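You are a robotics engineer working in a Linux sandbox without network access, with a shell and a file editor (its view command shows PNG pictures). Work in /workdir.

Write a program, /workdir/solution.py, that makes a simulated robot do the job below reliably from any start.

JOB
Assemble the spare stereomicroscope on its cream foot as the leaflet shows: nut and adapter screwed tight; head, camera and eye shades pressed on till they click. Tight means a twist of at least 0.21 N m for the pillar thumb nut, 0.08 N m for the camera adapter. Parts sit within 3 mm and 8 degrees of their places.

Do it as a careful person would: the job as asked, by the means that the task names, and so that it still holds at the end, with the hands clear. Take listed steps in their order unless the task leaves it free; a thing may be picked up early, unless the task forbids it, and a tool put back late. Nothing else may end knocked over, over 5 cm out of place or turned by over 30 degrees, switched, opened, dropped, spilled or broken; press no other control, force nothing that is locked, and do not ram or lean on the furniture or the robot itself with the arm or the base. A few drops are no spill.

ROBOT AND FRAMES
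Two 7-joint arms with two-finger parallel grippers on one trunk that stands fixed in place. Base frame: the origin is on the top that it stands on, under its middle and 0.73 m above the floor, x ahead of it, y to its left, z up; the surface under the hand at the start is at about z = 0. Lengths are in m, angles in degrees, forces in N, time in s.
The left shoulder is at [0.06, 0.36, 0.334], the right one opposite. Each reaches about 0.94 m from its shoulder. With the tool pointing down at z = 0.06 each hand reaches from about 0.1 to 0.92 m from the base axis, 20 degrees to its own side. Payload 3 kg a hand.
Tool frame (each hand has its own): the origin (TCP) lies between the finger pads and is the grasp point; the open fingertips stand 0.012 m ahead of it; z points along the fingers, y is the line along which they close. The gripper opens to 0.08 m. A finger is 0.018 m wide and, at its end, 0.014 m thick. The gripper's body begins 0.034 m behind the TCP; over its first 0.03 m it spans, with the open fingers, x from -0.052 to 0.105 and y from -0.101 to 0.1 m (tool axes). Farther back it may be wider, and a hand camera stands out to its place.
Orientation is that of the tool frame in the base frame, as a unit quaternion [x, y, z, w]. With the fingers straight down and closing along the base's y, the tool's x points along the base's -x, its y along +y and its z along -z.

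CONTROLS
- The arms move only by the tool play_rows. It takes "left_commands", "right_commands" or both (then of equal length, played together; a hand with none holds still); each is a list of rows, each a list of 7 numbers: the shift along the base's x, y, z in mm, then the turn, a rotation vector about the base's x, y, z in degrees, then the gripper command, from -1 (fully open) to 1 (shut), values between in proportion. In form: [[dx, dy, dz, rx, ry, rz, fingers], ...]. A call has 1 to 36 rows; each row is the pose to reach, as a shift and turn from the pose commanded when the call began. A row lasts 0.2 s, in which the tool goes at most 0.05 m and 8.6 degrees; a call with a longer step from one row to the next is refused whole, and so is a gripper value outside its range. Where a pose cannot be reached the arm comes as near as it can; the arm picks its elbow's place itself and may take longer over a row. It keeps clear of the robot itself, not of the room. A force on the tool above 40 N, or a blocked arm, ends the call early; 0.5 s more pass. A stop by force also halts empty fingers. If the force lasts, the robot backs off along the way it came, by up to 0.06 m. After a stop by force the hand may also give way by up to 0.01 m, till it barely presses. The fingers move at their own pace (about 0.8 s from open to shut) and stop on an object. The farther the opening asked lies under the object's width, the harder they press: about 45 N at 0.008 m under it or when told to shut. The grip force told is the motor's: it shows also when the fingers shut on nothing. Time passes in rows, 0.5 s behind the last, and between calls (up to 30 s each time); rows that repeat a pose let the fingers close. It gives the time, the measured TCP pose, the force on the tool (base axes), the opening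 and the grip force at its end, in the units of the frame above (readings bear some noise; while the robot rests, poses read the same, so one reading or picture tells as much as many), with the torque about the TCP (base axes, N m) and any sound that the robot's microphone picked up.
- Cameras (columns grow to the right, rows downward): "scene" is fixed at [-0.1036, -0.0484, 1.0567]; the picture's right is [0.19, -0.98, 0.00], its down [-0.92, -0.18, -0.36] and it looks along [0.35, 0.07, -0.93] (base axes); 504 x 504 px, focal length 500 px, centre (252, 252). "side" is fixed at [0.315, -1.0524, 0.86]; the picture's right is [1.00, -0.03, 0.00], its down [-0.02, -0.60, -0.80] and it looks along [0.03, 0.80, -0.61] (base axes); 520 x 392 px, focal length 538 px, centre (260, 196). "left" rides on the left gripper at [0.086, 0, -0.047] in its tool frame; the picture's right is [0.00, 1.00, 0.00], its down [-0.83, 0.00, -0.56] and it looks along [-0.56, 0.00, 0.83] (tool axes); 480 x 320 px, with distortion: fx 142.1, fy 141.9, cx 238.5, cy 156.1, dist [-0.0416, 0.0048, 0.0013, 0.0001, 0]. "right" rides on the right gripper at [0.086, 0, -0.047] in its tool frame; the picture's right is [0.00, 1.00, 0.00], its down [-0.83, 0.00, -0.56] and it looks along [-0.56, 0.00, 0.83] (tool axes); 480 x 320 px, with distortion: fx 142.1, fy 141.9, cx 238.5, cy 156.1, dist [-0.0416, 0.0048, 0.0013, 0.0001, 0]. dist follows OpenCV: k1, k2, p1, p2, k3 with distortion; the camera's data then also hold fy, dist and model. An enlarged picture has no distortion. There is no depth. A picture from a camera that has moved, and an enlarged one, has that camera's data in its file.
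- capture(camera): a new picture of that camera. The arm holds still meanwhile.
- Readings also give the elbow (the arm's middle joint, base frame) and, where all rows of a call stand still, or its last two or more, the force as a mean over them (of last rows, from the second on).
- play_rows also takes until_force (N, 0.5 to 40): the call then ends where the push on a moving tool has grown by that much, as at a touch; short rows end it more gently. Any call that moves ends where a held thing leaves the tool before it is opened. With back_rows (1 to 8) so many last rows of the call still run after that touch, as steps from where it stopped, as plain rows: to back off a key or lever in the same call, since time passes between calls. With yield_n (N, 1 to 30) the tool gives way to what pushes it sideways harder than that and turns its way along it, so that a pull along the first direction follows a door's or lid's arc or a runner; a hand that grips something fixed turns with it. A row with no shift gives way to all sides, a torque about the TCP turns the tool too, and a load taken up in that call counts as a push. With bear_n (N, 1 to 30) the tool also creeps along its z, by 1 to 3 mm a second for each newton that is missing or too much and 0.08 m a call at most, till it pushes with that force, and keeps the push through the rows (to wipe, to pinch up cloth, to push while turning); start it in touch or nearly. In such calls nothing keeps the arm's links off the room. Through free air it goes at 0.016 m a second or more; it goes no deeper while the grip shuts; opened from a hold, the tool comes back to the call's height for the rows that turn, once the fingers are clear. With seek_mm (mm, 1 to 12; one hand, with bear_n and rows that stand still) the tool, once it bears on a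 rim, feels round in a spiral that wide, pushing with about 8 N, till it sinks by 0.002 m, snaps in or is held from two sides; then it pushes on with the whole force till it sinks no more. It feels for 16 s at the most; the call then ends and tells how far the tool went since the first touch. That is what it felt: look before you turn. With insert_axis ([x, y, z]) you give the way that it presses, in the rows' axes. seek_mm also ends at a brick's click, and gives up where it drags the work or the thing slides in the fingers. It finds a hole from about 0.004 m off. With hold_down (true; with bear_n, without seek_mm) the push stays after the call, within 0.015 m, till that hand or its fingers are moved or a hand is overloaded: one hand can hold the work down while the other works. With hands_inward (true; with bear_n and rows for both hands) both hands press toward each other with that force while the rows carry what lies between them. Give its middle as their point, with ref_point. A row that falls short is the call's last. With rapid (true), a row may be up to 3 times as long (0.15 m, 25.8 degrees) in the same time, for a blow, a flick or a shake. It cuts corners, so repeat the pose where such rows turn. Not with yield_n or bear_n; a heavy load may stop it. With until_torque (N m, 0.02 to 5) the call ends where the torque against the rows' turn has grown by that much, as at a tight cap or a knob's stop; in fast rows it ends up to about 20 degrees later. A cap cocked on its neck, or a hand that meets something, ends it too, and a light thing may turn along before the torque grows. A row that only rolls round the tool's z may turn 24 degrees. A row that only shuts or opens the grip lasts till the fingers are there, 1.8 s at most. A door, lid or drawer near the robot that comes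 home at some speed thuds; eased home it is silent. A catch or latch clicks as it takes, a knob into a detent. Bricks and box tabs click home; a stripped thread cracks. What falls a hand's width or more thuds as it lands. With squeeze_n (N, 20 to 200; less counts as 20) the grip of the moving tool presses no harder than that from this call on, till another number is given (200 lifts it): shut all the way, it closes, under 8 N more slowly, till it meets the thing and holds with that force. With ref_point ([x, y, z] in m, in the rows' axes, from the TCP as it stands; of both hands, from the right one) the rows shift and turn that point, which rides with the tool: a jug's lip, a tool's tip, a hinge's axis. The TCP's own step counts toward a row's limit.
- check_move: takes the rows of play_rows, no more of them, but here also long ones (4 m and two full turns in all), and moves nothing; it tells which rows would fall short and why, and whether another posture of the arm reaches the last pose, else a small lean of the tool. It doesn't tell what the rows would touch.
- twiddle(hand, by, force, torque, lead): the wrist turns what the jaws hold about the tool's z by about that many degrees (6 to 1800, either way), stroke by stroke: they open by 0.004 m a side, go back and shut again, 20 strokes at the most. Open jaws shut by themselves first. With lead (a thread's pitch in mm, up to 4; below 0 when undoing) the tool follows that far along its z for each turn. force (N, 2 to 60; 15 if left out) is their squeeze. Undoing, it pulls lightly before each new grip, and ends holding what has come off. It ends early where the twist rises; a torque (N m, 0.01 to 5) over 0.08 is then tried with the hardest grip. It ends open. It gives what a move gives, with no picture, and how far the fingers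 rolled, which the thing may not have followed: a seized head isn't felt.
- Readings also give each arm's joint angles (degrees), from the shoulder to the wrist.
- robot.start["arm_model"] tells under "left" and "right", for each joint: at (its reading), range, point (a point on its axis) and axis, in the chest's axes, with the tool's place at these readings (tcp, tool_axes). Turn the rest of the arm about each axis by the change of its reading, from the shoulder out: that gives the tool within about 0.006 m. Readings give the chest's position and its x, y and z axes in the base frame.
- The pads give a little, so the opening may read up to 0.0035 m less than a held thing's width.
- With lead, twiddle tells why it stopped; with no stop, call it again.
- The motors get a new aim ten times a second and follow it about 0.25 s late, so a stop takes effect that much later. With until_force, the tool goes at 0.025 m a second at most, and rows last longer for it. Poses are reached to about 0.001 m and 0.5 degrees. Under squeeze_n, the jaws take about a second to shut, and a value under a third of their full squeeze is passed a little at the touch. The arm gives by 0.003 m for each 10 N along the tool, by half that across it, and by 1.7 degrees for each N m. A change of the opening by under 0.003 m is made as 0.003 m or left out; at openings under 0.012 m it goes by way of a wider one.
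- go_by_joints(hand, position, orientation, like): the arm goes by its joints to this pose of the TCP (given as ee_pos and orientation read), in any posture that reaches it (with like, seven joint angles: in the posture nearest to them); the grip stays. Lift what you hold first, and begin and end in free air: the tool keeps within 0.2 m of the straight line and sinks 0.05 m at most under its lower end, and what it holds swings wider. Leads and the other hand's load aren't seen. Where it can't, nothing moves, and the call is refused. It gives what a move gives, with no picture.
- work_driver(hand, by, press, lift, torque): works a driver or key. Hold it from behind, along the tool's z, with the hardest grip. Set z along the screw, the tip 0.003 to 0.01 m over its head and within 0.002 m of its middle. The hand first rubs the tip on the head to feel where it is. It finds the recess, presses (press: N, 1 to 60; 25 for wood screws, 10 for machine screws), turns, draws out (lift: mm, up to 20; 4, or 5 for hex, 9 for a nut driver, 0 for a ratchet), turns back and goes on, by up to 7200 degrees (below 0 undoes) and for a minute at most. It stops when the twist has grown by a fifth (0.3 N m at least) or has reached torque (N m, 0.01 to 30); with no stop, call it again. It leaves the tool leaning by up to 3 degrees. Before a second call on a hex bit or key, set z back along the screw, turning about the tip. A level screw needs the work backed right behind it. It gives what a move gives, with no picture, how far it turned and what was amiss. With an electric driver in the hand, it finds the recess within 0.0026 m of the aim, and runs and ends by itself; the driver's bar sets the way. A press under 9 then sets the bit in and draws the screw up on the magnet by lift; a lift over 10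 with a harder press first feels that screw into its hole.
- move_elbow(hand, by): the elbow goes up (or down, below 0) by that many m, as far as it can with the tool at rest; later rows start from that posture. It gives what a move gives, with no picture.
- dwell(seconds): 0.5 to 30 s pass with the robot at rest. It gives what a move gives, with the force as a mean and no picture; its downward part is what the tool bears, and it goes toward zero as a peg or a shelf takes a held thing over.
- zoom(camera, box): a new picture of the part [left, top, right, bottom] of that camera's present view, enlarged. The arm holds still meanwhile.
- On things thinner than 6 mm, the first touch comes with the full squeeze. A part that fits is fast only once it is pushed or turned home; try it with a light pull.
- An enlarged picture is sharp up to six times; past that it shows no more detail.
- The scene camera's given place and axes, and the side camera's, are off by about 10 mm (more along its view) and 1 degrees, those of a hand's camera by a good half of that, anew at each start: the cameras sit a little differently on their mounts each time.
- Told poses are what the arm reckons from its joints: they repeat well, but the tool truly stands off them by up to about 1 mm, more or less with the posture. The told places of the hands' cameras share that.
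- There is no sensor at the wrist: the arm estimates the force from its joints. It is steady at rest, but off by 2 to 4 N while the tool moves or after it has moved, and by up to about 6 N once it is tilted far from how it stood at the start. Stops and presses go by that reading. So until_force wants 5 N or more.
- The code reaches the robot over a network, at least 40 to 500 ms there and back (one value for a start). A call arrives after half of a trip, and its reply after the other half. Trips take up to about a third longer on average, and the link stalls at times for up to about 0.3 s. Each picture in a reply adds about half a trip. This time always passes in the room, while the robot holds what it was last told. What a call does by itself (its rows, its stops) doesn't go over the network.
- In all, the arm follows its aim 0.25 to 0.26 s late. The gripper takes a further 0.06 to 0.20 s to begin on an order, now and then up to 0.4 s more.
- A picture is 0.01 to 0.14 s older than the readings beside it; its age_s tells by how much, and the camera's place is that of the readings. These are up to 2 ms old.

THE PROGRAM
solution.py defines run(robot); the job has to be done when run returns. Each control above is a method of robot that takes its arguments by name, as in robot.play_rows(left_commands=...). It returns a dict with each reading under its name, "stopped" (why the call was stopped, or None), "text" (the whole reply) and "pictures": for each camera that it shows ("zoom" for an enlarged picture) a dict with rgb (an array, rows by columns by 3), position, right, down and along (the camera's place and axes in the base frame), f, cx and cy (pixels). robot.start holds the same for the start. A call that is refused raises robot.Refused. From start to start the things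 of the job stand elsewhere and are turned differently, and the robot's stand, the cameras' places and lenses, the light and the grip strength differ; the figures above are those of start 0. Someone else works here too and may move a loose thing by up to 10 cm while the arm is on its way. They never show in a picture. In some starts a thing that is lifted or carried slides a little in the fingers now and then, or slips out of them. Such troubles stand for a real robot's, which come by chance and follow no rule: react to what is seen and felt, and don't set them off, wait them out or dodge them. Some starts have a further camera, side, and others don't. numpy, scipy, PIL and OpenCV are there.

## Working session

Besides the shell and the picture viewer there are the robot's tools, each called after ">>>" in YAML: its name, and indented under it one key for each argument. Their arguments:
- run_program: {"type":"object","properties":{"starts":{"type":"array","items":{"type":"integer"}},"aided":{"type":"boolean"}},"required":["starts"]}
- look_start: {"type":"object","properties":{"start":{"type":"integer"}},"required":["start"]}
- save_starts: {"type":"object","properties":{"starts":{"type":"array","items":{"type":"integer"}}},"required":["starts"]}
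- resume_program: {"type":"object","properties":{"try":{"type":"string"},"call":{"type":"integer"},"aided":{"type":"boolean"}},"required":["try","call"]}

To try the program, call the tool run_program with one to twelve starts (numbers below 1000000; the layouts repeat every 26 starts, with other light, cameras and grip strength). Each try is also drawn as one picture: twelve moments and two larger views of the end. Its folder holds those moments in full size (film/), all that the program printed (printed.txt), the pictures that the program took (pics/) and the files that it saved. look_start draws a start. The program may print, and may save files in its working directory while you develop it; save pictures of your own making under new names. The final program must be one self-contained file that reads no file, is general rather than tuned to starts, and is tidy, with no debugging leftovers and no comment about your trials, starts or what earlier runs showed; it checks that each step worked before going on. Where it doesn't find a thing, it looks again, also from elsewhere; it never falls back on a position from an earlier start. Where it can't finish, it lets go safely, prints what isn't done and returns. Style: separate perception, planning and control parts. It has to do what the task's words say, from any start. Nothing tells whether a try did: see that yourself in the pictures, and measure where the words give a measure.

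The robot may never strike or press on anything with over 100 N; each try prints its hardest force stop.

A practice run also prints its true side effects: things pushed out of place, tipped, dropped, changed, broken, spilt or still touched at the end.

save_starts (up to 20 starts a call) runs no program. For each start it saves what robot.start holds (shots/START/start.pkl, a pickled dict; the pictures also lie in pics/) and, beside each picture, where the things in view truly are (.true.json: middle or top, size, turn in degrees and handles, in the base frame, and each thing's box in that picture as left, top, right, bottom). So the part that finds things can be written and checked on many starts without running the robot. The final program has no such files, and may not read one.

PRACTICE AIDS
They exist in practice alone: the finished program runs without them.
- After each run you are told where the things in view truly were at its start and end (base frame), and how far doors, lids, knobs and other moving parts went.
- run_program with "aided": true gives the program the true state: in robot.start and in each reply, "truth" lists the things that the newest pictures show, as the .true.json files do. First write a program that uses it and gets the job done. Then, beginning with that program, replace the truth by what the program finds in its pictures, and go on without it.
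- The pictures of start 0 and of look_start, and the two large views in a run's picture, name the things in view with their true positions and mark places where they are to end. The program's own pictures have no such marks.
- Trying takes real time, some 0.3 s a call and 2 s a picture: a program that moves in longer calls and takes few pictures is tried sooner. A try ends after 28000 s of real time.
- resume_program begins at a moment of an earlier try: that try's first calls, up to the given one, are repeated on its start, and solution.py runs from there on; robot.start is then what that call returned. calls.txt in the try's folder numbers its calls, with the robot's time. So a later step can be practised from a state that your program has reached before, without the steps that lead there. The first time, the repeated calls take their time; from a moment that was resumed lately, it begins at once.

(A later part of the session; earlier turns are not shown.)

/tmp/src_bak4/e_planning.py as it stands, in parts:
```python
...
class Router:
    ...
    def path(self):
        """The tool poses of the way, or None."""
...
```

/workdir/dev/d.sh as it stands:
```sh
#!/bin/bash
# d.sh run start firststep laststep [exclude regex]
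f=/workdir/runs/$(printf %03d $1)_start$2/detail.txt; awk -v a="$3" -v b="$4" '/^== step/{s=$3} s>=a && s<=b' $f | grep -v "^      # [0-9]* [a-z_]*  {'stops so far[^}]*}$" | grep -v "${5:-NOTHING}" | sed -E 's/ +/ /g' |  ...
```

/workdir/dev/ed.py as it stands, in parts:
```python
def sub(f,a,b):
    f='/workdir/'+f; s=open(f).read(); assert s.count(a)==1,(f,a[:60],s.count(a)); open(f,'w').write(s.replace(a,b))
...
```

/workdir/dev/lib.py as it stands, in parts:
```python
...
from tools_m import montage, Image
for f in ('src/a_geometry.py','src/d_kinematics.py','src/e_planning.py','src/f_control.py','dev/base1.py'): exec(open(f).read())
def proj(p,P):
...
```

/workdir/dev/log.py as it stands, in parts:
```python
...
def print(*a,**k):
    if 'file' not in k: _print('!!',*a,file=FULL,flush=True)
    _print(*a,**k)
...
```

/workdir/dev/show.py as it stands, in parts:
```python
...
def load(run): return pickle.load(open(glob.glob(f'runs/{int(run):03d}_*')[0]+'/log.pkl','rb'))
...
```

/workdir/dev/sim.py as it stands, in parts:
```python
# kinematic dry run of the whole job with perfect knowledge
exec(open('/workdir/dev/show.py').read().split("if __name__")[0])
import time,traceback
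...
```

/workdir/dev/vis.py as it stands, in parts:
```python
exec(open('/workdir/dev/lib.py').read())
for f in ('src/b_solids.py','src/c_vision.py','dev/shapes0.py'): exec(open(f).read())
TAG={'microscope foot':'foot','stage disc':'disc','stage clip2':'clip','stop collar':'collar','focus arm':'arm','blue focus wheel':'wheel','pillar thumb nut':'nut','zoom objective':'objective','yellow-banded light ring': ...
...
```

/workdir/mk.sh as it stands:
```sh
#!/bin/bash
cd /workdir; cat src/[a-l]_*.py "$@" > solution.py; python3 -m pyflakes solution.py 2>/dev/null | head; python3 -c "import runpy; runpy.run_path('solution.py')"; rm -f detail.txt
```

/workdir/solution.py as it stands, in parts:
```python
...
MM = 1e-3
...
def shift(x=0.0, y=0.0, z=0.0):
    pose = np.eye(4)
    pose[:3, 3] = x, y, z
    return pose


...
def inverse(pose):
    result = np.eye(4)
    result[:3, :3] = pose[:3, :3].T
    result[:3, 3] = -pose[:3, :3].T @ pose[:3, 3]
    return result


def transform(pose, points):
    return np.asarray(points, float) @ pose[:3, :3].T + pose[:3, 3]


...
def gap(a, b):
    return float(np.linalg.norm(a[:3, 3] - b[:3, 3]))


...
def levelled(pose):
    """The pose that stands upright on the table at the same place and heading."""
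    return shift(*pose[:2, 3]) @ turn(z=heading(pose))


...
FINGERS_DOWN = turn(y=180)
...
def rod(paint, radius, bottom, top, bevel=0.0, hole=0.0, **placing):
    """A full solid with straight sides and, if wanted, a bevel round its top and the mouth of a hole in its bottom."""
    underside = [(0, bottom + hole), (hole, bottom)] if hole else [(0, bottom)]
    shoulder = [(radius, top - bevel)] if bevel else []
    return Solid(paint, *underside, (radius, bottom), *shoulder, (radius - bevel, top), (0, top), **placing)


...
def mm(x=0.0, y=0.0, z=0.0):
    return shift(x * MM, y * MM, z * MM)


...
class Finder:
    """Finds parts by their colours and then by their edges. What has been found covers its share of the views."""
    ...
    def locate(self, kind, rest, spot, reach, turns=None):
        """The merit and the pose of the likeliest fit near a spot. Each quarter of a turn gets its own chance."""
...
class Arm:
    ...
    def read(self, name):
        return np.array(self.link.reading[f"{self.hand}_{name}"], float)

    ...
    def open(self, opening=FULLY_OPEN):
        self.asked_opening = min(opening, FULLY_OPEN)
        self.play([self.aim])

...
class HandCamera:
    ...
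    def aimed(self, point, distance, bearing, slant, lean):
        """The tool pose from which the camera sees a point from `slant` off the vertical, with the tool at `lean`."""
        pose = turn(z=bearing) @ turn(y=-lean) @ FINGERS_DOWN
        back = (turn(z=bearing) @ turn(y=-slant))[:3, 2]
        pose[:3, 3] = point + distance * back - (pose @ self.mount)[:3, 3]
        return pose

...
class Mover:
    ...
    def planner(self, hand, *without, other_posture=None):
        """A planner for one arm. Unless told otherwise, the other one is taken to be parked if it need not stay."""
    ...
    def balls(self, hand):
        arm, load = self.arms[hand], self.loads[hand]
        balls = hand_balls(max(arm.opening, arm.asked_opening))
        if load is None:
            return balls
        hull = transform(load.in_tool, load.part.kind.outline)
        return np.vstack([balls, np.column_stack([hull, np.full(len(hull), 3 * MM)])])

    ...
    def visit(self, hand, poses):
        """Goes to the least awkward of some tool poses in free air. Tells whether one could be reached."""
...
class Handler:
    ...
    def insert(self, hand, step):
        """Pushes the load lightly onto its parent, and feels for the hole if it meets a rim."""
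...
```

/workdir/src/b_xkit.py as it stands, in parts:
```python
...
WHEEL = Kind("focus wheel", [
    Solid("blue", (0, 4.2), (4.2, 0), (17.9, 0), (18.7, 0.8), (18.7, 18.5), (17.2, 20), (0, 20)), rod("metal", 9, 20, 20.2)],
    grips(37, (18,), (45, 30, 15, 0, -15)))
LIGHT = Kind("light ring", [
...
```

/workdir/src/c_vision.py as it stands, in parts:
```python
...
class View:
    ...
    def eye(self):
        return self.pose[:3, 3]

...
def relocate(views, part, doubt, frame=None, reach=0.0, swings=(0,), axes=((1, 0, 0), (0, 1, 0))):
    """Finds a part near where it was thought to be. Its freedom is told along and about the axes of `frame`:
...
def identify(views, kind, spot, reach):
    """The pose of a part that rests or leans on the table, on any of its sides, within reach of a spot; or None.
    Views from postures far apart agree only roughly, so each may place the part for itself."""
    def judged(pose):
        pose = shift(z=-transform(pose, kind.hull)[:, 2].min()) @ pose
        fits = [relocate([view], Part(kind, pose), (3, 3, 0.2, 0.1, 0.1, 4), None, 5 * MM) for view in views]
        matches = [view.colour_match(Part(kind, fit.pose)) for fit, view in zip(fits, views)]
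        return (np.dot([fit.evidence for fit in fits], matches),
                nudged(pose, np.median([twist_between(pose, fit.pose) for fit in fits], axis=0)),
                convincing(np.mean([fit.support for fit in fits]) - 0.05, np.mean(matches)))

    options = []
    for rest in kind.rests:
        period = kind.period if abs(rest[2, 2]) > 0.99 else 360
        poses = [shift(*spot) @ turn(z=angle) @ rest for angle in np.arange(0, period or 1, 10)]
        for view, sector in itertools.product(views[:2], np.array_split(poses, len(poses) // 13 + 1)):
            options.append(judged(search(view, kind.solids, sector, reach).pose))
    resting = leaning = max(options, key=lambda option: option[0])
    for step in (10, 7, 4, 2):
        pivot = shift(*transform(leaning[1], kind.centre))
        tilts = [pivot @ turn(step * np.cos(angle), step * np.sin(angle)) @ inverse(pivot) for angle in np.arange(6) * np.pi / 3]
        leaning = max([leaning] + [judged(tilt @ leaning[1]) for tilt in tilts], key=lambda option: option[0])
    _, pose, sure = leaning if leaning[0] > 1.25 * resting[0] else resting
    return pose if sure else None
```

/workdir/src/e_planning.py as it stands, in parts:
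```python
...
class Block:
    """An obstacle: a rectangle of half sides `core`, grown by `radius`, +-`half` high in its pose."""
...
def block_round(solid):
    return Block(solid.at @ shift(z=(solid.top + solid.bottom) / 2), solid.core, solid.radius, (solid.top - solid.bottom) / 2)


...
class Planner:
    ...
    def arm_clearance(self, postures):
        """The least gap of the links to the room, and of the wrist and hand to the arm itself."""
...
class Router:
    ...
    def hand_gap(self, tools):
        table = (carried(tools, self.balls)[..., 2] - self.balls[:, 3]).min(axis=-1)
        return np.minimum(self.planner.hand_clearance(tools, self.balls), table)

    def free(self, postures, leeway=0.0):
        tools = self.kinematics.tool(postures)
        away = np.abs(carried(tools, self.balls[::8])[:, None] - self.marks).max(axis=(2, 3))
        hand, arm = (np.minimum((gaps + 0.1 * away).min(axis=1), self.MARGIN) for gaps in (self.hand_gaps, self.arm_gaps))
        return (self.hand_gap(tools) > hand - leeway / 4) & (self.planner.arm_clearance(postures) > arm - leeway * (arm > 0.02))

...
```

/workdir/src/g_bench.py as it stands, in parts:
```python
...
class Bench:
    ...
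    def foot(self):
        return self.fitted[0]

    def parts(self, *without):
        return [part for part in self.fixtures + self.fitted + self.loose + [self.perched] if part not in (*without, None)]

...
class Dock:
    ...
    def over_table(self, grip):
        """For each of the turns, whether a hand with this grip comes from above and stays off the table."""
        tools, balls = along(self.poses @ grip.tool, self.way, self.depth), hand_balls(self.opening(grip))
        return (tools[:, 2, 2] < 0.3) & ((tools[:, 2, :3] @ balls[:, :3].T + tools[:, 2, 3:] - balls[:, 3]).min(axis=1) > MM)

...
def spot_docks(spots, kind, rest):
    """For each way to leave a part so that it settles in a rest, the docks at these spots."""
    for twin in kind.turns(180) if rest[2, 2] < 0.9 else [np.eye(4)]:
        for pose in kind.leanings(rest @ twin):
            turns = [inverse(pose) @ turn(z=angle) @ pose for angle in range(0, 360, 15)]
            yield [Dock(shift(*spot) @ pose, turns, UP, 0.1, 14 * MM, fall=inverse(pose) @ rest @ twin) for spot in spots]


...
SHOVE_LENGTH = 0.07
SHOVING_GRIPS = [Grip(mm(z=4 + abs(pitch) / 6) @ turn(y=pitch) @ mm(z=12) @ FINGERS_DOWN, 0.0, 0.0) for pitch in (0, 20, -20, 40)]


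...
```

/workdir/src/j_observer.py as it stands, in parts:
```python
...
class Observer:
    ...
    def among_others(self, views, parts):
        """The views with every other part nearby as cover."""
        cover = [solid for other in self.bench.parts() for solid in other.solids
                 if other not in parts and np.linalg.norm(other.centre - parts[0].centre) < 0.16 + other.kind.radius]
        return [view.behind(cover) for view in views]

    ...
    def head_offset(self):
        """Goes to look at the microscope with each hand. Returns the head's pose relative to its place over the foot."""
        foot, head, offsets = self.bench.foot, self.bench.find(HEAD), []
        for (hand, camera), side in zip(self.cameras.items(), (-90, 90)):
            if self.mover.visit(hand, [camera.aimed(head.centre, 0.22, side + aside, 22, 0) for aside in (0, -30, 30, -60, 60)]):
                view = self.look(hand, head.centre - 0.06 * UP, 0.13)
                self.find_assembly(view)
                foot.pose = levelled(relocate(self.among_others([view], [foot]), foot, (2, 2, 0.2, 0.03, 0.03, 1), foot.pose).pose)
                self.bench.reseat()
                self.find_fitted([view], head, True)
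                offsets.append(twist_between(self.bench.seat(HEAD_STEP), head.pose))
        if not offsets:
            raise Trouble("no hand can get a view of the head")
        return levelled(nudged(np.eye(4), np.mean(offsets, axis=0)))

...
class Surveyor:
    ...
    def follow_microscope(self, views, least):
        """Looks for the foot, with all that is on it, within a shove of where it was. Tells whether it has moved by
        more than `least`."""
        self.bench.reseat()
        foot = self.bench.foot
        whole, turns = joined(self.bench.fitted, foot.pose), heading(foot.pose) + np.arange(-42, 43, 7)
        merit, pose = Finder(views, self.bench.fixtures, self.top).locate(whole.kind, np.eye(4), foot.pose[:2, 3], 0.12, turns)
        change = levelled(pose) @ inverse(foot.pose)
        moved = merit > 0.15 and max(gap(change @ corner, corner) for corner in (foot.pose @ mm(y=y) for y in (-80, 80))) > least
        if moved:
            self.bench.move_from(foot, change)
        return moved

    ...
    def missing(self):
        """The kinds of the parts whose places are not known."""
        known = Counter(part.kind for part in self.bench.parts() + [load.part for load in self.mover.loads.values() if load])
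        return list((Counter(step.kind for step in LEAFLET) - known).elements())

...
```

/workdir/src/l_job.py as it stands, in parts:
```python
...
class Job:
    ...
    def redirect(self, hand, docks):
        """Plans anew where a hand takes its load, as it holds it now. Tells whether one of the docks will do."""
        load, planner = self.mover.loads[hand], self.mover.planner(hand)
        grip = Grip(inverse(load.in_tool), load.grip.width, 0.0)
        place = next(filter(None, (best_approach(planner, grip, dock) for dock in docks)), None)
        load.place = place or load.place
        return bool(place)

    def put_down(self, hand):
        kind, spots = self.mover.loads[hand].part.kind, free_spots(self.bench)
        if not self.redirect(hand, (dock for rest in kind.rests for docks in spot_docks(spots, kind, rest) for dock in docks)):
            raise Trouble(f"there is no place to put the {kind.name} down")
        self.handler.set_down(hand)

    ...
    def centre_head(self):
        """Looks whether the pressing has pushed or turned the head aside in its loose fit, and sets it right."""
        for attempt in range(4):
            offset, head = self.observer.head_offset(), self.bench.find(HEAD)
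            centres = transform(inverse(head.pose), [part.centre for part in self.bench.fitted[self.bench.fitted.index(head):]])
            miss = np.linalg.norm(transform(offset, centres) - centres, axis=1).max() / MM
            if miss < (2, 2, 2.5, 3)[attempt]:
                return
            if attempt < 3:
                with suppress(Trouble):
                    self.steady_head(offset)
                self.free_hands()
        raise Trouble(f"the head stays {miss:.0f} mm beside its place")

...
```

```bash
cd /workdir; cp -r src /tmp/src_before_tidy; cat > dev/t_x.py <<'E'
import sys,glob; sys.path.insert(0,'/workdir/dev')
from ed import *
sub('src/b_xkit.py','''(17.2, 20), (0, 20)), rod("metal", 9, 20, 20.2)],''','''(17.2, 20), (0, 20)),
    rod("metal", 9, 20, 20.2)],''')
sub('src/c_vision.py','''@ inverse(pivot) for angle in np.arange(6) * np.pi / 3]''','''@ inverse(pivot)
                 for angle in np.arange(6) * np.pi / 3]''')
sub('src/e_planning.py','''    return Block(solid.at @ shift(z=(solid.top + solid.bottom) / 2), solid.core, solid.radius, (solid.top - solid.bottom) / 2)''',
'''    half = (solid.top - solid.bottom) / 2
    return Block(solid.at @ shift(z=solid.bottom + half), solid.core, solid.radius, half)''')
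sub('src/e_planning.py','''        return (self.hand_gap(tools) > hand - leeway / 4) & (self.planner.arm_clearance(postures) > arm - leeway * (arm > 0.02))''',
'''        return ((self.hand_gap(tools) > hand - leeway / 4)
                & (self.planner.arm_clearance(postures) > arm - leeway * (arm > 0.02)))''')
sub('src/g_bench.py','''        return (tools[:, 2, 2] < 0.3) & ((tools[:, 2, :3] @ balls[:, :3].T + tools[:, 2, 3:] - balls[:, 3]).min(axis=1) > MM)''',
'''        lowest = (tools[:, 2, :3] @ balls[:, :3].T + tools[:, 2, 3:] - balls[:, 3]).min(axis=1)
        return (tools[:, 2, 2] < 0.3) & (lowest > MM)''')
sub('src/g_bench.py','''@ FINGERS_DOWN, 0.0, 0.0) for pitch in (0, 20, -20, 40)]''','''@ FINGERS_DOWN, 0.0, 0.0)
                 for pitch in (0, 20, -20, 40)]''')
sub('src/j_observer.py','''            if self.mover.visit(hand, [camera.aimed(head.centre, 0.22, side + aside, 22, 0) for aside in (0, -30, 30, -60, 60)]):''',
'''            stations = [camera.aimed(head.centre, 0.22, side + aside, 22, 0) for aside in (0, -30, 30, -60, 60)]
            if self.mover.visit(hand, stations):''')
sub('src/j_observer.py','''                foot.pose = levelled(relocate(self.among_others([view], [foot]), foot, (2, 2, 0.2, 0.03, 0.03, 1), foot.pose).pose)''',
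'''                fit = relocate(self.among_others([view], [foot]), foot, (2, 2, 0.2, 0.03, 0.03, 1), foot.pose)
                foot.pose = levelled(fit.pose)''')
sub('src/j_observer.py','''        merit, pose = Finder(views, self.bench.fixtures, self.top).locate(whole.kind, np.eye(4), foot.pose[:2, 3], 0.12, turns)
        change = levelled(pose) @ inverse(foot.pose)
        moved = merit > 0.15 and max(gap(change @ corner, corner) for corner in (foot.pose @ mm(y=y) for y in (-80, 80))) > least''',
'''        finder = Finder(views, self.bench.fixtures, self.top)
        merit, pose = finder.locate(whole.kind, np.eye(4), foot.pose[:2, 3], 0.12, turns)
        change, ends = levelled(pose) @ inverse(foot.pose), [foot.pose @ mm(y=y) for y in (-80, 80)]
        moved = merit > 0.15 and max(gap(change @ end, end) for end in ends) > least''')
sub('src/j_observer.py','''        known = Counter(part.kind for part in self.bench.parts() + [load.part for load in self.mover.loads.values() if load])''',
'''        held = [load.part for load in self.mover.loads.values() if load]
        known = Counter(part.kind for part in self.bench.parts() + held)''')
sub('src/l_job.py','''        if not self.redirect(hand, (dock for rest in kind.rests for docks in spot_docks(spots, kind, rest) for dock in docks)):''',
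'''        places = (dock for rest in kind.rests for docks in spot_docks(spots, kind, rest) for dock in docks)
        if not self.redirect(hand, places):''')
sub('src/l_job.py','''            centres = transform(inverse(head.pose), [part.centre for part in self.bench.fitted[self.bench.fitted.index(head):]])''',
'''            carried = self.bench.fitted[self.bench.fitted.index(head):]
            centres = transform(inverse(head.pose), [part.centre for part in carried])''')
fs=sorted(glob.glob('/workdir/src/[a-l]_*.py'))
for f in fs:
    s=open(f).read().strip('\n')+'\n'
    open(f,'w').write(s+('\n\n' if f!=fs[-1] else ''))
E
python3 dev/t_x.py; ./mk.sh; python3 - <<'E'
import re
s=open('/workdir/solution.py').read()
print(len(re.findall(r'\n{4,}',s)), max(map(len,s.splitlines())), len(s.splitlines()))
E
sed -n 1,40p solution.py; cat dev/sim_all.sh
```

```text
0 124 2790
"""Assembles the stereomicroscope on its foot, in the leaflet's order.

Perception fits solid models of the parts to the hand cameras' pictures. Planning chooses hands, grips and routes
among what was found. Control plays them, and checks each step by look, feel and sound before the job goes on.
"""
import copy
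import itertools
from collections import Counter
from contextlib import suppress
from dataclasses import dataclass, field, replace
from functools import cache, cached_property

import cv2
import numpy as np
from scipy.optimize import least_squares
from scipy.spatial import ConvexHull
from scipy.spatial.transform import Rotation

MM = 1e-3
HANDS = ("left", "right")


class Trouble(Exception):
    """A step did not go as planned; the message says what was seen or felt."""


class Surprise(Trouble):
    """A trouble which shows that the things on the bench are not all where they were thought to be."""


# ======================================================================================
# Geometry: a pose is a 4 x 4 matrix, lengths are in m, angles in degrees
# ======================================================================================

def shift(x=0.0, y=0.0, z=0.0):
    pose = np.eye(4)
    pose[:3, 3] = x, y, z
    return pose


cd /workdir; export OMP_NUM_THREADS=1 OPENBLAS_NUM_THREADS=1; (python3 dev/sim.py ${1:-0 1 2 3 4 5 6} > /tmp/a.txt 2>&1 &  python3 dev/sim.py ${2:-7 8 9 10 11 12} > /tmp/b.txt 2>&1; wait); cat /tmp/a.txt /tmp/b.txt | uniq | cut -c1-260
```

```bash
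cd /workdir; ./mk.sh dev/log.py; bash dev/sim_all.sh "0 4" "8 11" | tail -12
```

```text
pillar thumb nut: the pillar thumb nut has gone down beside its thread
camera adapter: the camera adapter has gone down beside its thread
0 stageR1 stageL1 stageR3 stop R3 focusL1 pillaR1 pillaL3 FAIL:pillar thumb nut focusR2 focusL3 lightL0 zoom L2 zoom L1 binocL0 camerL7 camerR5 FAIL:camera adapter camerR1 eyepiL0 eyepiL1 eye sL1 eye sL2 resets 58 rows 2214 20 s
pillar thumb nut: the pillar thumb nut has gone down beside its thread
camera adapter: the camera adapter has gone down beside its thread
4 stageL1 stageR1 stageL1 stop R3 focusR5 pillaL6 pillaR0 FAIL:pillar thumb nut focusL5 focusR4 lightR1 zoom L2 zoom R7 binocL2 camerL6r camerL5 camerR5 FAIL:camera adapter camerR0 eyepiL0 eyepiR9 eye sR2 eye sR2 resets 79 rows 2631 29 s
pillar thumb nut: the pillar thumb nut has gone down beside its thread
camera adapter: the camera adapter has gone down beside its thread
8 stageL4 stageL2 stageR2 stop R4 focusR2 pillaR1 pillaL1 FAIL:pillar thumb nut focusL1 focusL4 lightR0 zoom L0 zoom L7 binocL0 camerR11r camerR3 camerL5 FAIL:camera adapter camerL1 eyepiL0 eyepiR2 eye sL1 eye sL6 resets 72 rows 2502 33 s
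pillar thumb nut: the pillar thumb nut has gone down beside its thread
camera adapter: the camera adapter has gone down beside its thread
11 stageR1 stageR3 stageR5r stageR10 stop R4 focusL1 pillaR0 pillaL2 FAIL:pillar thumb nut focusR1 focusR3 lightR0 zoom L3 zoom L1 binocR1 camerR6 camerL5 FAIL:camera adapter camerL1 eyepiL0 eyepiL3 eye sR1 eye sR8 resets 82 rows 2599 45 s
```

>>> run_program:
  starts: [30,34,27]
  aided: true

```text
start 30: the program ran to its end; ended at 1968 s after 873 calls; force stops 0; side effects: none; picture: runs/051_start30/film.png
truly, at the start (base frame, m): microscope foot middle [0.269, -0.023, 0.076], turned 97.0 degrees; stage disc middle [0.27, 0.142, 0.005], turned -82.0 degrees; stage clip middle [0.256, 0.215, 0.009], turned 165.0 degrees; stage clip middle [0.459, 0.098, 0.009], turned 35.0 degrees; stop collar middle [0.363, 0.211, 0.012], turned -17.0 degrees; focus arm middle [0.058, 0.146, 0.024], turned -131.0 degrees; blue focus wheel middle [0.431, -0.009, 0.01], turned 135.0 degrees; blue focus wheel middle [0.305, 0.348, 0.01], turned 147.0 degrees; yellow-banded light ring middle [0.405, -0.394, 0.018], turned -143.0 degrees; zoom objective middle [0.155, -0.168, 0.044], turned -35.0 degrees; ribbed zoom ring middle [0.192, -0.408, 0.01], turned -173.0 degrees; eyepiece middle [0.414, -0.288, 0.025], turned -59.0 degrees; eyepiece middle [0.138, -0.254, 0.025], turned -62.0 degrees; pillar thumb nut middle [0.118, 0.033, 0.01], turned 168.0 degrees; binocular head middle [0.303, -0.26, 0.035], turned -101.0 degrees; camera adapter middle [0.42, -0.08, 0.015], turned -56.0 degrees
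truly, at the end (base frame, m): microscope foot middle [0.269, -0.023, 0.076], turned 97.0 degrees; stage disc middle [0.296, -0.02, 0.021], turned -74.0 degrees; stage clip middle [0.283, 0.015, 0.029], turned -82.0 degrees; stage clip middle [0.292, -0.056, 0.029], turned 97.0 degrees; stop collar middle [0.212, -0.03, 0.078], turned -83.0 degrees; focus arm middle [0.26, -0.025, 0.114], turned 96.0 degrees; blue focus wheel middle [0.209, 0.002, 0.116], turned -174.0 degrees; blue focus wheel middle [0.216, -0.062, 0.116], turned -174.0 degrees; yellow-banded light ring middle [0.297, -0.021, 0.12], turned -16.0 degrees; zoom objective middle [0.297, -0.021, 0.138], turned -71.0 degrees; ribbed zoom ring middle [0.297, -0.021, 0.158], turned 178.0 degrees; eyepiece middle [0.326, 0.013, 0.236], turned 155.0 degrees; eyepiece middle [0.334, -0.046, 0.236], turned -173.0 degrees; pillar thumb nut middle [0.212, -0.03, 0.147], turned -71.0 degrees; binocular head middle [0.303, -0.02, 0.203], turned 97.0 degrees; camera adapter middle [0.284, -0.022, 0.229], turned -7.0 degrees
focus arm: the right arm was held up: stopped in row 7 (right hand): the held thing left the tool; the commanded pose is now the measured one
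zoom objective: the left arm was held up: stopped in row 7 (left hand): the held thing left the tool; the commanded pose is now the measured one
The microscope is assembled.
calls 873 t 1967.4 cpu 140

start 34: the program ran to its end; ended at 1855 s after 968 calls; force stops 0; side effects: none; picture: runs/051_start34/film.png
truly, at the start (base frame, m): microscope foot middle [0.361, 0.01, 0.076], turned -90.0 degrees; stage disc middle [0.309, 0.42, 0.005], turned -173.0 degrees; stage clip middle [0.159, 0.083, 0.009], turned 131.0 degrees; stage clip middle [0.469, 0.345, 0.009], turned 10.0 degrees; stop collar middle [0.327, -0.127, 0.012], turned -127.0 degrees; focus arm middle [0.291, 0.292, 0.024], turned 129.0 degrees; blue focus wheel middle [0.471, 0.42, 0.01], turned 67.0 degrees; blue focus wheel middle [0.089, 0.128, 0.01], turned 117.0 degrees; yellow-banded light ring middle [0.257, 0.139, 0.018], turned 118.0 degrees; zoom objective middle [0.213, -0.033, 0.044], turned -3.0 degrees; ribbed zoom ring middle [0.194, -0.27, 0.01], turned -145.0 degrees; eyepiece middle [0.525, -0.271, 0.025], turned 127.0 degrees; eyepiece middle [0.44, 0.164, 0.025], turned 123.0 degrees; pillar thumb nut middle [0.341, 0.135, 0.01], turned 169.0 degrees; binocular head middle [0.22, -0.133, 0.035], turned -1.0 degrees; camera adapter middle [0.093, 0.003, 0.015], turned -167.0 degrees
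truly, at the end (base frame, m): microscope foot middle [0.361, 0.01, 0.076], turned -90.0 degrees; stage disc middle [0.334, 0.009, 0.021], turned 21.0 degrees; stage clip middle [0.343, 0.046, 0.029], turned -91.0 degrees; stage clip middle [0.342, -0.026, 0.029], turned 90.0 degrees; stop collar middle [0.418, 0.009, 0.078], turned -90.0 degrees; focus arm middle [0.37, 0.009, 0.114], turned -89.0 degrees; blue focus wheel middle [0.419, -0.023, 0.116], turned 1.0 degrees; blue focus wheel middle [0.418, 0.041, 0.116], turned 1.0 degrees; yellow-banded light ring middle [0.334, 0.009, 0.12], turned 67.0 degrees; zoom objective middle [0.334, 0.01, 0.138], turned -91.0 degrees; ribbed zoom ring middle [0.334, 0.009, 0.158], turned 111.0 degrees; eyepiece middle [0.3, 0.039, 0.236], turned -116.0 degrees; eyepiece middle [0.301, -0.021, 0.236], turned 139.0 degrees; pillar thumb nut middle [0.418, 0.009, 0.147], turned 72.0 degrees; binocular head middle [0.327, 0.01, 0.203], turned -89.0 degrees; camera adapter middle [0.347, 0.01, 0.229], turned -180.0 degrees
zoom ring: the fingers met something on their way to the zoom ring
eyepiece: the left arm was held up: stopped in row 7 (left hand): the held thing left the tool; the commanded pose is now the measured one
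eyepiece: the right arm was held up: stopped in row 16 (right hand): the held thing left the tool; the commanded pose is now the measured one
eyepiece: the eyepiece sits 3 mm high and 0 degrees off
The microscope is assembled.
calls 968 t 1855.1 cpu 190

start 27: the program ran to its end; ended at 1646 s after 798 calls; force stops 0; side effects: none; picture: runs/051_start27/film.png
truly, at the start (base frame, m): microscope foot middle [0.378, -0.018, 0.076], turned -89.0 degrees; stage disc middle [0.135, 0.245, 0.005], turned -140.0 degrees; stage clip middle [0.249, 0.254, 0.009], turned 64.0 degrees; stage clip middle [0.299, 0.114, 0.009], turned 109.0 degrees; stop collar middle [0.236, -0.037, 0.012], turned 179.0 degrees; focus arm middle [0.387, 0.225, 0.024], turned -90.0 degrees; blue focus wheel middle [0.508, 0.268, 0.01], turned -113.0 degrees; blue focus wheel middle [0.221, 0.183, 0.01], turned -138.0 degrees; yellow-banded light ring middle [0.177, -0.131, 0.018], turned -89.0 degrees; zoom objective middle [0.126, 0.029, 0.044], turned -41.0 degrees; ribbed zoom ring middle [0.173, -0.231, 0.01], turned 178.0 degrees; eyepiece middle [0.425, 0.147, 0.025], turned 179.0 degrees; eyepiece middle [0.211, 0.058, 0.025], turned 3.0 degrees; pillar thumb nut middle [0.305, 0.407, 0.01], turned 12.0 degrees; binocular head middle [0.341, -0.173, 0.035], turned -104.0 degrees; camera adapter middle [0.449, -0.269, 0.015], turned 171.0 degrees
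truly, at the end (base frame, m): microscope foot middle [0.378, -0.018, 0.076], turned -89.0 degrees; stage disc middle [0.351, -0.018, 0.021], turned 70.0 degrees; stage clip middle [0.358, 0.019, 0.029], turned -90.0 degrees; stage clip middle [0.359, -0.054, 0.029], turned 91.0 degrees; stop collar middle [0.435, -0.017, 0.078], turned -90.0 degrees; focus arm middle [0.386, -0.017, 0.114], turned -90.0 degrees; blue focus wheel middle [0.435, -0.049, 0.116], turned -180.0 degrees; blue focus wheel middle [0.434, 0.015, 0.116], turned -180.0 degrees; yellow-banded light ring middle [0.351, -0.018, 0.12], turned -134.0 degrees; zoom objective middle [0.35, -0.018, 0.138], turned -113.0 degrees; ribbed zoom ring middle [0.35, -0.017, 0.158], turned -136.0 degrees; eyepiece middle [0.317, -0.048, 0.236], turned -147.0 degrees; eyepiece middle [0.316, 0.012, 0.236], turned -45.0 degrees; pillar thumb nut middle [0.435, -0.017, 0.147], turned 155.0 degrees; binocular head middle [0.344, -0.018, 0.203], turned -89.0 degrees; camera adapter middle [0.363, -0.017, 0.229], turned -163.0 degrees
eyepiece: the eyepiece is not where it was
The microscope is assembled.
calls 798 t 1646.3 cpu 119
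```

```bash
cd /workdir; for s in 30 34 27; do echo == $s; grep -a "stroke \|twiddle\|  screw " runs/051_start$s/detail.txt | sed -E 's/ +/ /g; s/the twist at the wrist rose to the torque asked for/TIGHT/' | awk '/twiddle/{gsub(/.*twiddle/,""); gsub(/fingers rolled|strokes/,""); printf "%s", $0; next} /screw/{print; next} {sub(/\[[^]]*\] [0-9]+$/," "$NF); print}' | awk 'NR<4||/screw|TIGHT|room/||NR%4==0' | cut -c1-130; done; W=170 dev/d.sh 51 34 10 10 | grep -av "^ *v[0-9]* find_fitted" | head -24
```

```text
== 30
 screw right 0.4 [ 65. -24. 1. 159. 1. 45. -33.]
 {'': 160.0, '': 2} stroke [ -0.2 0.5 0.1 -0. -0.2 160.1] 47.7  9
 {'': 160.0, '': 2} stroke [ 0. 0.2 1.2 0.1 -0.1 159.7] 47.7  9
 {'': 160.0, '': 2} stroke [ -0.7 0.5 -0.1 -0.2 -0.1 160.2] 48.3  9
 {'': 160.0, '': 2} stroke [ -0.1 0.2 0.8 0.1 0.1 159.9] 48.3  8
 {'': 160.0, '': 2} stroke [ -0.8 0.7 0.8 0.3 -0.1 159.9] 47.7  9
 TIGHT {'': 40.0, '': 2} stroke [-0.3 0.5 0.1 -0.1 -0.1 44.6] 48.6  15
 screw left 0.0 [ 61. -17. -1. 140. -0. 57. -23.]
 {'': 160.0, '': 2} stroke [ -2.4 1.8 -1. 0.1 -0.1 159.7] 45.0  9
 TIGHT {'': 113.0, '': 3} stroke [ 3.7 -2.6 -1.1 -1. -2.2 138.7] 46.2  18
== 34
 screw right 0.3 [ 26. 1. 20. 133. 0. 45. 91.]
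 {'': 160.0, '': 2} stroke [ 0.3 0.9 0.5 0. 0.2 160. ] 47.8  8
 {'': 160.0, '': 2} stroke [ 0.9 0.6 0.5 -0.1 0.2 160.2] 48.4  9
 {'': 160.0, '': 2} stroke [ 0.5 0.5 -0.6 -0.3 -0.1 159.9] 47.6  9
 {'': 160.0, '': 2} stroke [ 0.5 0.6 -0.3 -0.5 0.3 159.9] 47.6  9
 {'': 160.0, '': 2} stroke [ 0.6 0.8 0.6 0.5 -0.5 160.4] 48.1  8
 TIGHT {'': 113.0, '': 4} stroke [ 0.3 0.5 0.8 0.3 0.4 101.2] 48.4  25
 screw left 0.0 [ 51. -15. -0. 139. -1. 56. -39.]
 {'': 160.0, '': 2} stroke [ -0.6 0.8 0. -0.3 -0. 160.2] 45.5  8
 TIGHT {'': 88.0, '': 3} stroke [ -0.9 2.4 -1. -0.4 -1.9 138.4] 45.8  17
== 27
 screw left 0.1 [ 58. 4. -13. 128. 3. 49. -47.]
 {'': 160.0, '': 2} stroke [ -0.7 -0.2 0.3 -0.4 0.2 160.2] 47.9  8
 {'': 160.0, '': 2} stroke [ -0.9 -0.1 0.5 -0.6 0.1 159.8] 48.1  9
 {'': 160.0, '': 2} stroke [ -1. 0. 0.7 -0.2 -0. 160. ] 48.3  9
 {'': 160.0, '': 2} stroke [ -1.5 0.2 0.6 0.1 -0.1 159.9] 48.1  9
 {'': 160.0, '': 2} stroke [ -0.8 -0.3 0.9 -0.4 -0.1 159.9] 47.5  9
 TIGHT {'': 113.0, '': 3} stroke [-0.6 -0.4 0.4 0. -0.3 94.2] 47.7  17
 screw right 0.1 [ 49. -15. -0. 138. -0. 56. 63.]
 {'': 160.0, '': 2} stroke [ -0.8 2.2 -0.3 -0.2 0.6 160.1] 45.4  9
 TIGHT {'': 28.0, '': 2} stroke [-0.5 4.8 -1. 1.5 0.2 6.5] 45.6  16
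== step 10 zoom ring call 425 t 871.8 foot [361.7 9.1 -90.5] head 0.0
 pick left [ 195. -271. 10.] up 1.00 grip [ 0. 0. 18. 0. 15. 0.] cost 7.1 5.7 0.7 [ 39. 33. 35. 120. -27. 21. -193.] [ 46. -6. 9. 134. -9. 64. -31.]
 v93 find_loose zoom ring [-0.1 -1.2 -0.2 -0. 0. -0. ] 0.62 
 v93 bears_out zoom ring [-0. 0. -0.2 -0.1 0. -0. ] 0.63 col 0.94
 v94 find_loose zoom ring [ 0. 0. -0.2 -0.1 0. 0. ] 0.61 
 v94 bears_out zoom ring [ 0. -0. -0. -0.1 -0. 0. ] 0.6 col 0.94
 # 434 play_rows {'left hand out of reach, approached as far as the arm can': "row 2 (row 2: the arm would meet the robot's body; short by 0.007 m and 0.0 degrees)"}
 feel 434 8 HALT [ -0.2 -0. -26.9 0.2 -0.1 -0.1] [ 0.9 -1.6 1.9]
 # 435 play_rows {'left hand out of reach, approached as far as the arm can': "row 1 (row 1: the arm would meet the robot's body; short by 0.004 m and 0.0 degrees)"}
 feel 435 8 HALT [ -0.4 0.1 -25.6 0.2 -0.1 -0.1] [ 1.9 -1.5 1.7]
!! zoom ring: the fingers met something on their way to the zoom ring
follow False [361.7 9.1 0. 0. 0. -90.5]
loose 8 [('camera adapter', 93, 3)] missing [] top [-0.05 -0.61 0.73 0.64] easel [array([509.4, -18.4, 0.3])]
 pick left [ 195. -272. 9.] up 1.00 grip [ 0. 0. 18. 0. 30. 0.] cost 10.3 4.4 1.4 [ 37. 38. 36. 122. -30. 3. -193.] [ 35. 5. 13. 122. 8. 83. 15.]
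 v99 find_loose zoom ring [-0.2 -0.3 -0. -0. 0. -0. ] 0.63 
 v99 bears_out zoom ring [-0. 0. -0. -0. 0. -0.] 0.64 col 0.94
 v100 find_loose zoom ring [-0. 0. 0. -0.1 0. -0. ] 0.61 
 v100 bears_out zoom ring [-0. 0. 0. -0.1 0. 0. ] 0.59 col 0.94
 feel 494 8 free [-0.4 -0.2 0.1 -0. 0.2 0. ] [-0.1 -1.4 1.7]
 closed 495 55.1 29.1
 v101 find_load zoom ring [-0.4 -0.4 -0.2 -0. -0.3 -0. ] 0.54 
 v101 find_load zoom ring [-0.6 -0.4 0. -0. -0.4 -0. ] 0.53 
 v101 find_load zoom ring [-0.6 -0.4 0. -0. -0.4 -0. ] 0.53 
 v101 find_load zoom ring [-0.6 -0.4 0. -0. -0.4 -0. ] 0.53 
```

```bash
cd /workdir; ./mk.sh; cp solution.py /tmp/final_v1.py; grep -n "#" solution.py | grep -v "# ====" | cut -c1-150; grep -n "open(\|pickle\|truth\|import time" solution.py | grep -v "arm.open\|\]\.open\|def open"; python3 -c "import ast;ast.parse(open('solution.py').read())"
```

```text
32:# Geometry: a pose is a 4 x 4 matrix, lengths are in m, angles in degrees
105:# The kit: solids that describe the parts, for the cameras and for the planner
236:# Each paint against the bench's wood, in logarithms: red to green, blue to green, how far these may stray,
237:# and the least and the greatest brightness.
246:    tool: np.ndarray        # the tool's pose in the part's frame
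264:    period: float = 0.0     # the least turn about z that makes no difference; 0 for a round part
265:    lies: bool = False      # whether it is laid out on its side
409:    parent: Kind            # the part that takes it
410:    seat: np.ndarray        # its pose in the parent's frame
411:    entry: float            # the height at which it first meets its parent
412:    action: str = "set"     # set, slide, press or screw
413:    stop: float = 0.0       # the height down to which a light push has to bring it
414:    effort: float = 0.0     # the hardest push in N, or the twist in N m
415:    pitch: float = 0.0      # of a thread, in mm
416:    which: int = 0          # of two parents of one kind
443:# Perception: fitting solids to the edges in a picture
629:    support: float = 0.0                # the share of the visible edges that the pictures bear out
630:    information: np.ndarray = None      # inverse covariance of a shift (m) and turn (radians) in the part frame
631:    count: int = 0                      # of the points tried on those edges
750:# Perception: finding things in pictures that look down on the bench
906:# Planning: the arms' kinematics
1001:# Planning: clearances, postures and routes
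1055:# The room round the arms' bases that the robot keeps its grippers' bodies out of, and the room that its fingers shun.
1058:SHOULDER_BERTH = 0.02       # what it keeps besides between one arm and the other's shoulder
1060:# Balls that cover the right arm's links (the left arm is its mirror image): link, centre in its frame, radius.
1071:# Balls that cover the gripper's body and its camera: centre in the tool frame, radius.
1318:# Control: one arm with its gripper
1451:# Planning: what is on the bench, and how a part gets from one place to another
1489:    room: list = field(default_factory=list)        # walls, and what has not been looked at
1491:    fitted: list = field(default_factory=list)      # the foot, and the parts on it in the leaflet's order
1493:    perched: Part = None                            # a part that sits on its parent but is not home yet
1494:    head_turn: float = 0.0                          # how far the head is turned from its place
1541:    gape: float             # how much wider than the part the fingers are there
1542:    depth: float = 0.0      # how near to the pose the hand goes
1543:    hull: np.ndarray = None     # points on a part that may as well be drawn out along the fingers
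1544:    fall: np.ndarray = None     # how a part that is left on the table settles, in its own frame
1586:    turn: np.ndarray        # the one chosen of the dock's turns
1588:    posture: np.ndarray     # at the far end of the way
1589:    inner: np.ndarray       # and at the dock
1726:    approach: Approach      # down behind the part
1727:    path: np.ndarray        # the tool's poses from there on
1728:    landing: np.ndarray     # where the part should be then
1776:# Perception: the hand cameras
1900:# Control: taking the arms through the room
1907:    as_gripped: np.ndarray  # the part's pose in the tool frame when it was taken
1908:    in_tool: np.ndarray     # and when it was last seen
1909:    place: Approach         # where it is to go
1924:        self.exits = dict.fromkeys(HANDS)       # for a hand in a dock, the pose from which it went in
2006:# Perception: keeping the model of the bench up to date
2144:# From where the table is scanned: the hand, its camera's place, the tool's lean and two corners of what it covers.
2151:# From where the foot is seen for calibration: bearing, slant, the tool's lean and distance.
2314:# Control: taking, fitting, pressing and screwing
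2515:# The job
2520:    AWKWARD = 11        # the cost of a transfer from which it is worth making way for a better one
```

>>> run_program:
  starts: [13,14,15,16]

```text
start 13: the program ran to its end; ended at 1514 s after 800 calls; force stops 0; side effects: none; picture: runs/052_start13/film.png
truly, at the start (base frame, m): microscope foot middle [0.339, 0.097, 0.076], turned -89.0 degrees; stage disc middle [0.332, 0.283, 0.005], turned -27.0 degrees; stage clip middle [0.066, 0.238, 0.009], turned 139.0 degrees; stage clip middle [0.285, 0.383, 0.009], turned 48.0 degrees; stop collar middle [0.119, 0.143, 0.012], turned 137.0 degrees; focus arm middle [0.449, 0.44, 0.024], turned 16.0 degrees; blue focus wheel middle [0.295, 0.528, 0.01], turned 161.0 degrees; blue focus wheel middle [0.208, 0.35, 0.01], turned -8.0 degrees; yellow-banded light ring middle [0.136, 0.007, 0.018], turned -85.0 degrees; zoom objective middle [0.167, -0.122, 0.044], turned -77.0 degrees; ribbed zoom ring middle [0.185, -0.21, 0.01], turned -90.0 degrees; eyepiece middle [0.099, -0.059, 0.025], turned -166.0 degrees; eyepiece middle [0.252, -0.216, 0.025], turned -17.0 degrees; pillar thumb nut middle [0.214, 0.01, 0.01], turned 165.0 degrees; binocular head middle [0.317, -0.051, 0.035], turned -53.0 degrees; camera adapter middle [0.33, -0.276, 0.015], turned 70.0 degrees
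truly, at the end (base frame, m): microscope foot middle [0.368, 0.161, 0.076], turned -88.0 degrees; stage disc middle [0.341, 0.16, 0.021], turned 65.0 degrees; stage clip middle [0.348, 0.197, 0.029], turned -88.0 degrees; stage clip middle [0.35, 0.125, 0.029], turned 91.0 degrees; stop collar middle [0.425, 0.163, 0.078], turned 92.0 degrees; focus arm middle [0.377, 0.161, 0.114], turned -88.0 degrees; blue focus wheel middle [0.426, 0.131, 0.116], turned 3.0 degrees; blue focus wheel middle [0.424, 0.195, 0.116], turned -178.0 degrees; yellow-banded light ring middle [0.341, 0.159, 0.12], turned 36.0 degrees; zoom objective middle [0.341, 0.16, 0.138], turned -121.0 degrees; ribbed zoom ring middle [0.34, 0.159, 0.158], turned -102.0 degrees; eyepiece middle [0.306, 0.188, 0.236], turned -129.0 degrees; eyepiece middle [0.308, 0.129, 0.236], turned -89.0 degrees; pillar thumb nut middle [0.425, 0.163, 0.147], turned 39.0 degrees; binocular head middle [0.334, 0.159, 0.203], turned -88.0 degrees; camera adapter middle [0.353, 0.16, 0.229], turned -148.0 degrees
The microscope is assembled.

start 14: the program ran to its end; ended at 910 s after 777 calls; force stops 0; side effects: none; picture: runs/052_start14/film.png
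truly, at the start (base frame, m): microscope foot middle [0.318, 0.205, 0.076], turned 88.0 degrees; stage disc middle [0.034, 0.48, 0.005], turned 101.0 degrees; stage clip middle [0.222, 0.368, 0.009], turned 4.0 degrees; stage clip middle [0.144, 0.462, 0.009], turned 64.0 degrees; stop collar middle [0.35, 0.502, 0.012], turned -144.0 degrees; focus arm middle [0.351, 0.379, 0.024], turned 6.0 degrees; blue focus wheel middle [0.313, 0.623, 0.01], turned -160.0 degrees; blue focus wheel middle [0.278, 0.541, 0.01], turned -34.0 degrees; yellow-banded light ring middle [0.151, 0.188, 0.018], turned 118.0 degrees; zoom objective middle [0.29, -0.067, 0.044], turned 51.0 degrees; ribbed zoom ring middle [0.148, -0.154, 0.01], turned 58.0 degrees; eyepiece middle [0.518, -0.189, 0.025], turned -42.0 degrees; eyepiece middle [0.177, 0.089, 0.025], turned -124.0 degrees; pillar thumb nut middle [0.267, 0.415, 0.01], turned -110.0 degrees; binocular head middle [0.332, 0.056, 0.035], turned -117.0 degrees; camera adapter middle [0.498, -0.036, 0.015], turned -49.0 degrees
truly, at the end (base frame, m): microscope foot middle [0.318, 0.205, 0.076], turned 88.0 degrees; stage disc middle [0.034, 0.48, 0.005], turned 101.0 degrees; stage clip middle [0.222, 0.368, 0.009], turned 4.0 degrees; stage clip middle [0.144, 0.462, 0.009], turned 64.0 degrees; stop collar middle [0.35, 0.502, 0.012], turned -144.0 degrees; focus arm middle [0.351, 0.379, 0.024], turned 6.0 degrees; blue focus wheel middle [0.313, 0.623, 0.01], turned -160.0 degrees; blue focus wheel middle [0.278, 0.541, 0.01], turned -34.0 degrees; yellow-banded light ring middle [0.151, 0.188, 0.018], turned 118.0 degrees; zoom objective middle [0.29, -0.067, 0.044], turned 51.0 degrees; ribbed zoom ring middle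 [0.148, -0.154, 0.01], turned 58.0 degrees; eyepiece middle [0.282, -0.22, 0.025], turned -42.0 degrees; eyepiece middle [0.177, 0.089, 0.025], turned -124.0 degrees; pillar thumb nut middle [0.267, 0.415, 0.01], turned -110.0 degrees; binocular head middle [0.332, 0.056, 0.035], turned -117.0 degrees; camera adapter middle [0.498, -0.036, 0.015], turned -49.0 degrees
stage disc: the stage disc is not where it was
stage disc: the stage disc is not where it was
stage disc: the stage disc is not where it was
stage disc: the stage disc is not where it was
stage disc: no hand can bring the stage disc to its seat
stage disc: the stage disc is not where it was
stage disc: the stage disc is not where it was
stage disc: the stage disc is not where it was
stage disc: the stage disc is not where it was
stage disc: the stage disc is not where it was
stage disc: no hand can bring the stage disc to its seat
stage disc: the stage disc is not where it was
Stopped: the stage disc could not be fitted. Not fitted: stage disc, stage clip, stage clip, stop collar, focus arm, pillar thumb nut, focus wheel, focus wheel, light ring, zoom objective, zoom ring, binocular head, camera adapter, camera, eyepiece, eyepiece, eye shade, eye shade.

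start 15: the program ran to its end; ended at 1710 s after 746 calls; force stops 0; side effects: none; picture: runs/052_start15/film.png
truly, at the start (base frame, m): microscope foot middle [0.37, -0.016, 0.076], turned -75.0 degrees; stage disc middle [0.281, 0.187, 0.005], turned -94.0 degrees; stage clip middle [0.334, 0.277, 0.009], turned -178.0 degrees; stage clip middle [0.143, 0.244, 0.009], turned -178.0 degrees; stop collar middle [0.516, 0.296, 0.012], turned 106.0 degrees; focus arm middle [0.44, 0.163, 0.024], turned 4.0 degrees; blue focus wheel middle [0.162, 0.132, 0.01], turned 43.0 degrees; blue focus wheel middle [0.314, 0.369, 0.01], turned 23.0 degrees; yellow-banded light ring middle [0.185, 0.011, 0.018], turned -77.0 degrees; zoom objective middle [0.266, -0.251, 0.044], turned -74.0 degrees; ribbed zoom ring middle [0.159, -0.261, 0.01], turned 23.0 degrees; eyepiece middle [0.446, -0.347, 0.025], turned -33.0 degrees; eyepiece middle [0.318, -0.394, 0.025], turned 16.0 degrees; pillar thumb nut middle [0.351, 0.185, 0.01], turned 175.0 degrees; binocular head middle [0.392, -0.234, 0.035], turned 8.0 degrees; camera adapter middle [0.195, -0.073, 0.015], turned -107.0 degrees
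truly, at the end (base frame, m): microscope foot middle [0.37, -0.016, 0.076], turned -75.0 degrees; stage disc middle [0.344, -0.023, 0.021], turned 11.0 degrees; stage clip middle [0.361, -0.056, 0.029], turned 105.0 degrees; stage clip middle [0.343, 0.014, 0.029], turned -74.0 degrees; stop collar middle [0.425, -0.002, 0.078], turned 105.0 degrees; focus arm middle [0.379, -0.015, 0.114], turned -74.0 degrees; blue focus wheel middle [0.434, -0.033, 0.116], turned -164.0 degrees; blue focus wheel middle [0.416, 0.029, 0.116], turned 16.0 degrees; yellow-banded light ring middle [0.344, -0.025, 0.12], turned 61.0 degrees; zoom objective middle [0.343, -0.025, 0.138], turned -28.0 degrees; ribbed zoom ring middle [0.344, -0.025, 0.158], turned 112.0 degrees; eyepiece middle [0.319, -0.062, 0.236], turned 59.0 degrees; eyepiece middle [0.304, -0.004, 0.236], turned -89.0 degrees; pillar thumb nut middle [0.425, -0.002, 0.147], turned 50.0 degrees; binocular head middle [0.337, -0.026, 0.203], turned -76.0 degrees; camera adapter middle [0.356, -0.021, 0.229], turned -149.0 degrees
The microscope is assembled.

start 16: the program ran to its end; ended at 1698 s after 891 calls; force stops 1, the hardest at 40 N; side effects: none; picture: runs/052_start16/film.png
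truly, at the start (base frame, m): microscope foot middle [0.311, -0.007, 0.076], turned 91.0 degrees; stage disc middle [0.144, 0.24, 0.005], turned 13.0 degrees; stage clip middle [0.278, 0.25, 0.009], turned 37.0 degrees; stage clip middle [0.357, 0.262, 0.009], turned -109.0 degrees; stop collar middle [0.434, -0.162, 0.012], turned -71.0 degrees; focus arm middle [0.308, 0.164, 0.024], turned -81.0 degrees; blue focus wheel middle [0.523, 0.305, 0.01], turned 177.0 degrees; blue focus wheel middle [0.308, 0.332, 0.01], turned 149.0 degrees; yellow-banded light ring middle [0.18, -0.263, 0.018], turned 172.0 degrees; zoom objective middle [0.119, 0.016, 0.044], turned 58.0 degrees; ribbed zoom ring middle [0.269, -0.356, 0.01], turned -133.0 degrees; eyepiece middle [0.291, -0.266, 0.025], turned 78.0 degrees; eyepiece middle [0.423, -0.244, 0.025], turned -42.0 degrees; pillar thumb nut middle [0.208, 0.355, 0.01], turned -40.0 degrees; binocular head middle [0.291, -0.166, 0.035], turned -63.0 degrees; camera adapter middle [0.458, -0.031, 0.015], turned 39.0 degrees
truly, at the end (base frame, m): microscope foot middle [0.311, -0.007, 0.076], turned 91.0 degrees; stage disc middle [0.338, -0.006, 0.021], turned 104.0 degrees; stage clip middle [0.33, -0.042, 0.029], turned 90.0 degrees; stage clip middle [0.33, 0.03, 0.029], turned -89.0 degrees; stop collar middle [0.254, -0.007, 0.078], turned 91.0 degrees; focus arm middle [0.302, -0.006, 0.114], turned 92.0 degrees; blue focus wheel middle [0.253, 0.025, 0.116], turned -178.0 degrees; blue focus wheel middle [0.255, -0.039, 0.116], turned -179.0 degrees; yellow-banded light ring middle [0.339, -0.005, 0.12], turned 137.0 degrees; zoom objective middle [0.339, -0.006, 0.138], turned -62.0 degrees; ribbed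 zoom ring middle [0.339, -0.006, 0.158], turned -147.0 degrees; eyepiece middle [0.373, -0.035, 0.236], turned 3.0 degrees; eyepiece middle [0.371, 0.025, 0.236], turned 151.0 degrees; pillar thumb nut middle [0.254, -0.007, 0.147], turned -1.0 degrees; binocular head middle [0.345, -0.005, 0.203], turned 91.0 degrees; camera adapter middle [0.326, -0.006, 0.229], turned -12.0 degrees
focus arm: the right arm was held up: stopped in row 4 (right hand): the held thing left the tool; the commanded pose is now the measured one
eyepiece: the left arm was held up: stopped in row 7 (left hand): the held thing left the tool; the commanded pose is now the measured one
The microscope is assembled.
```

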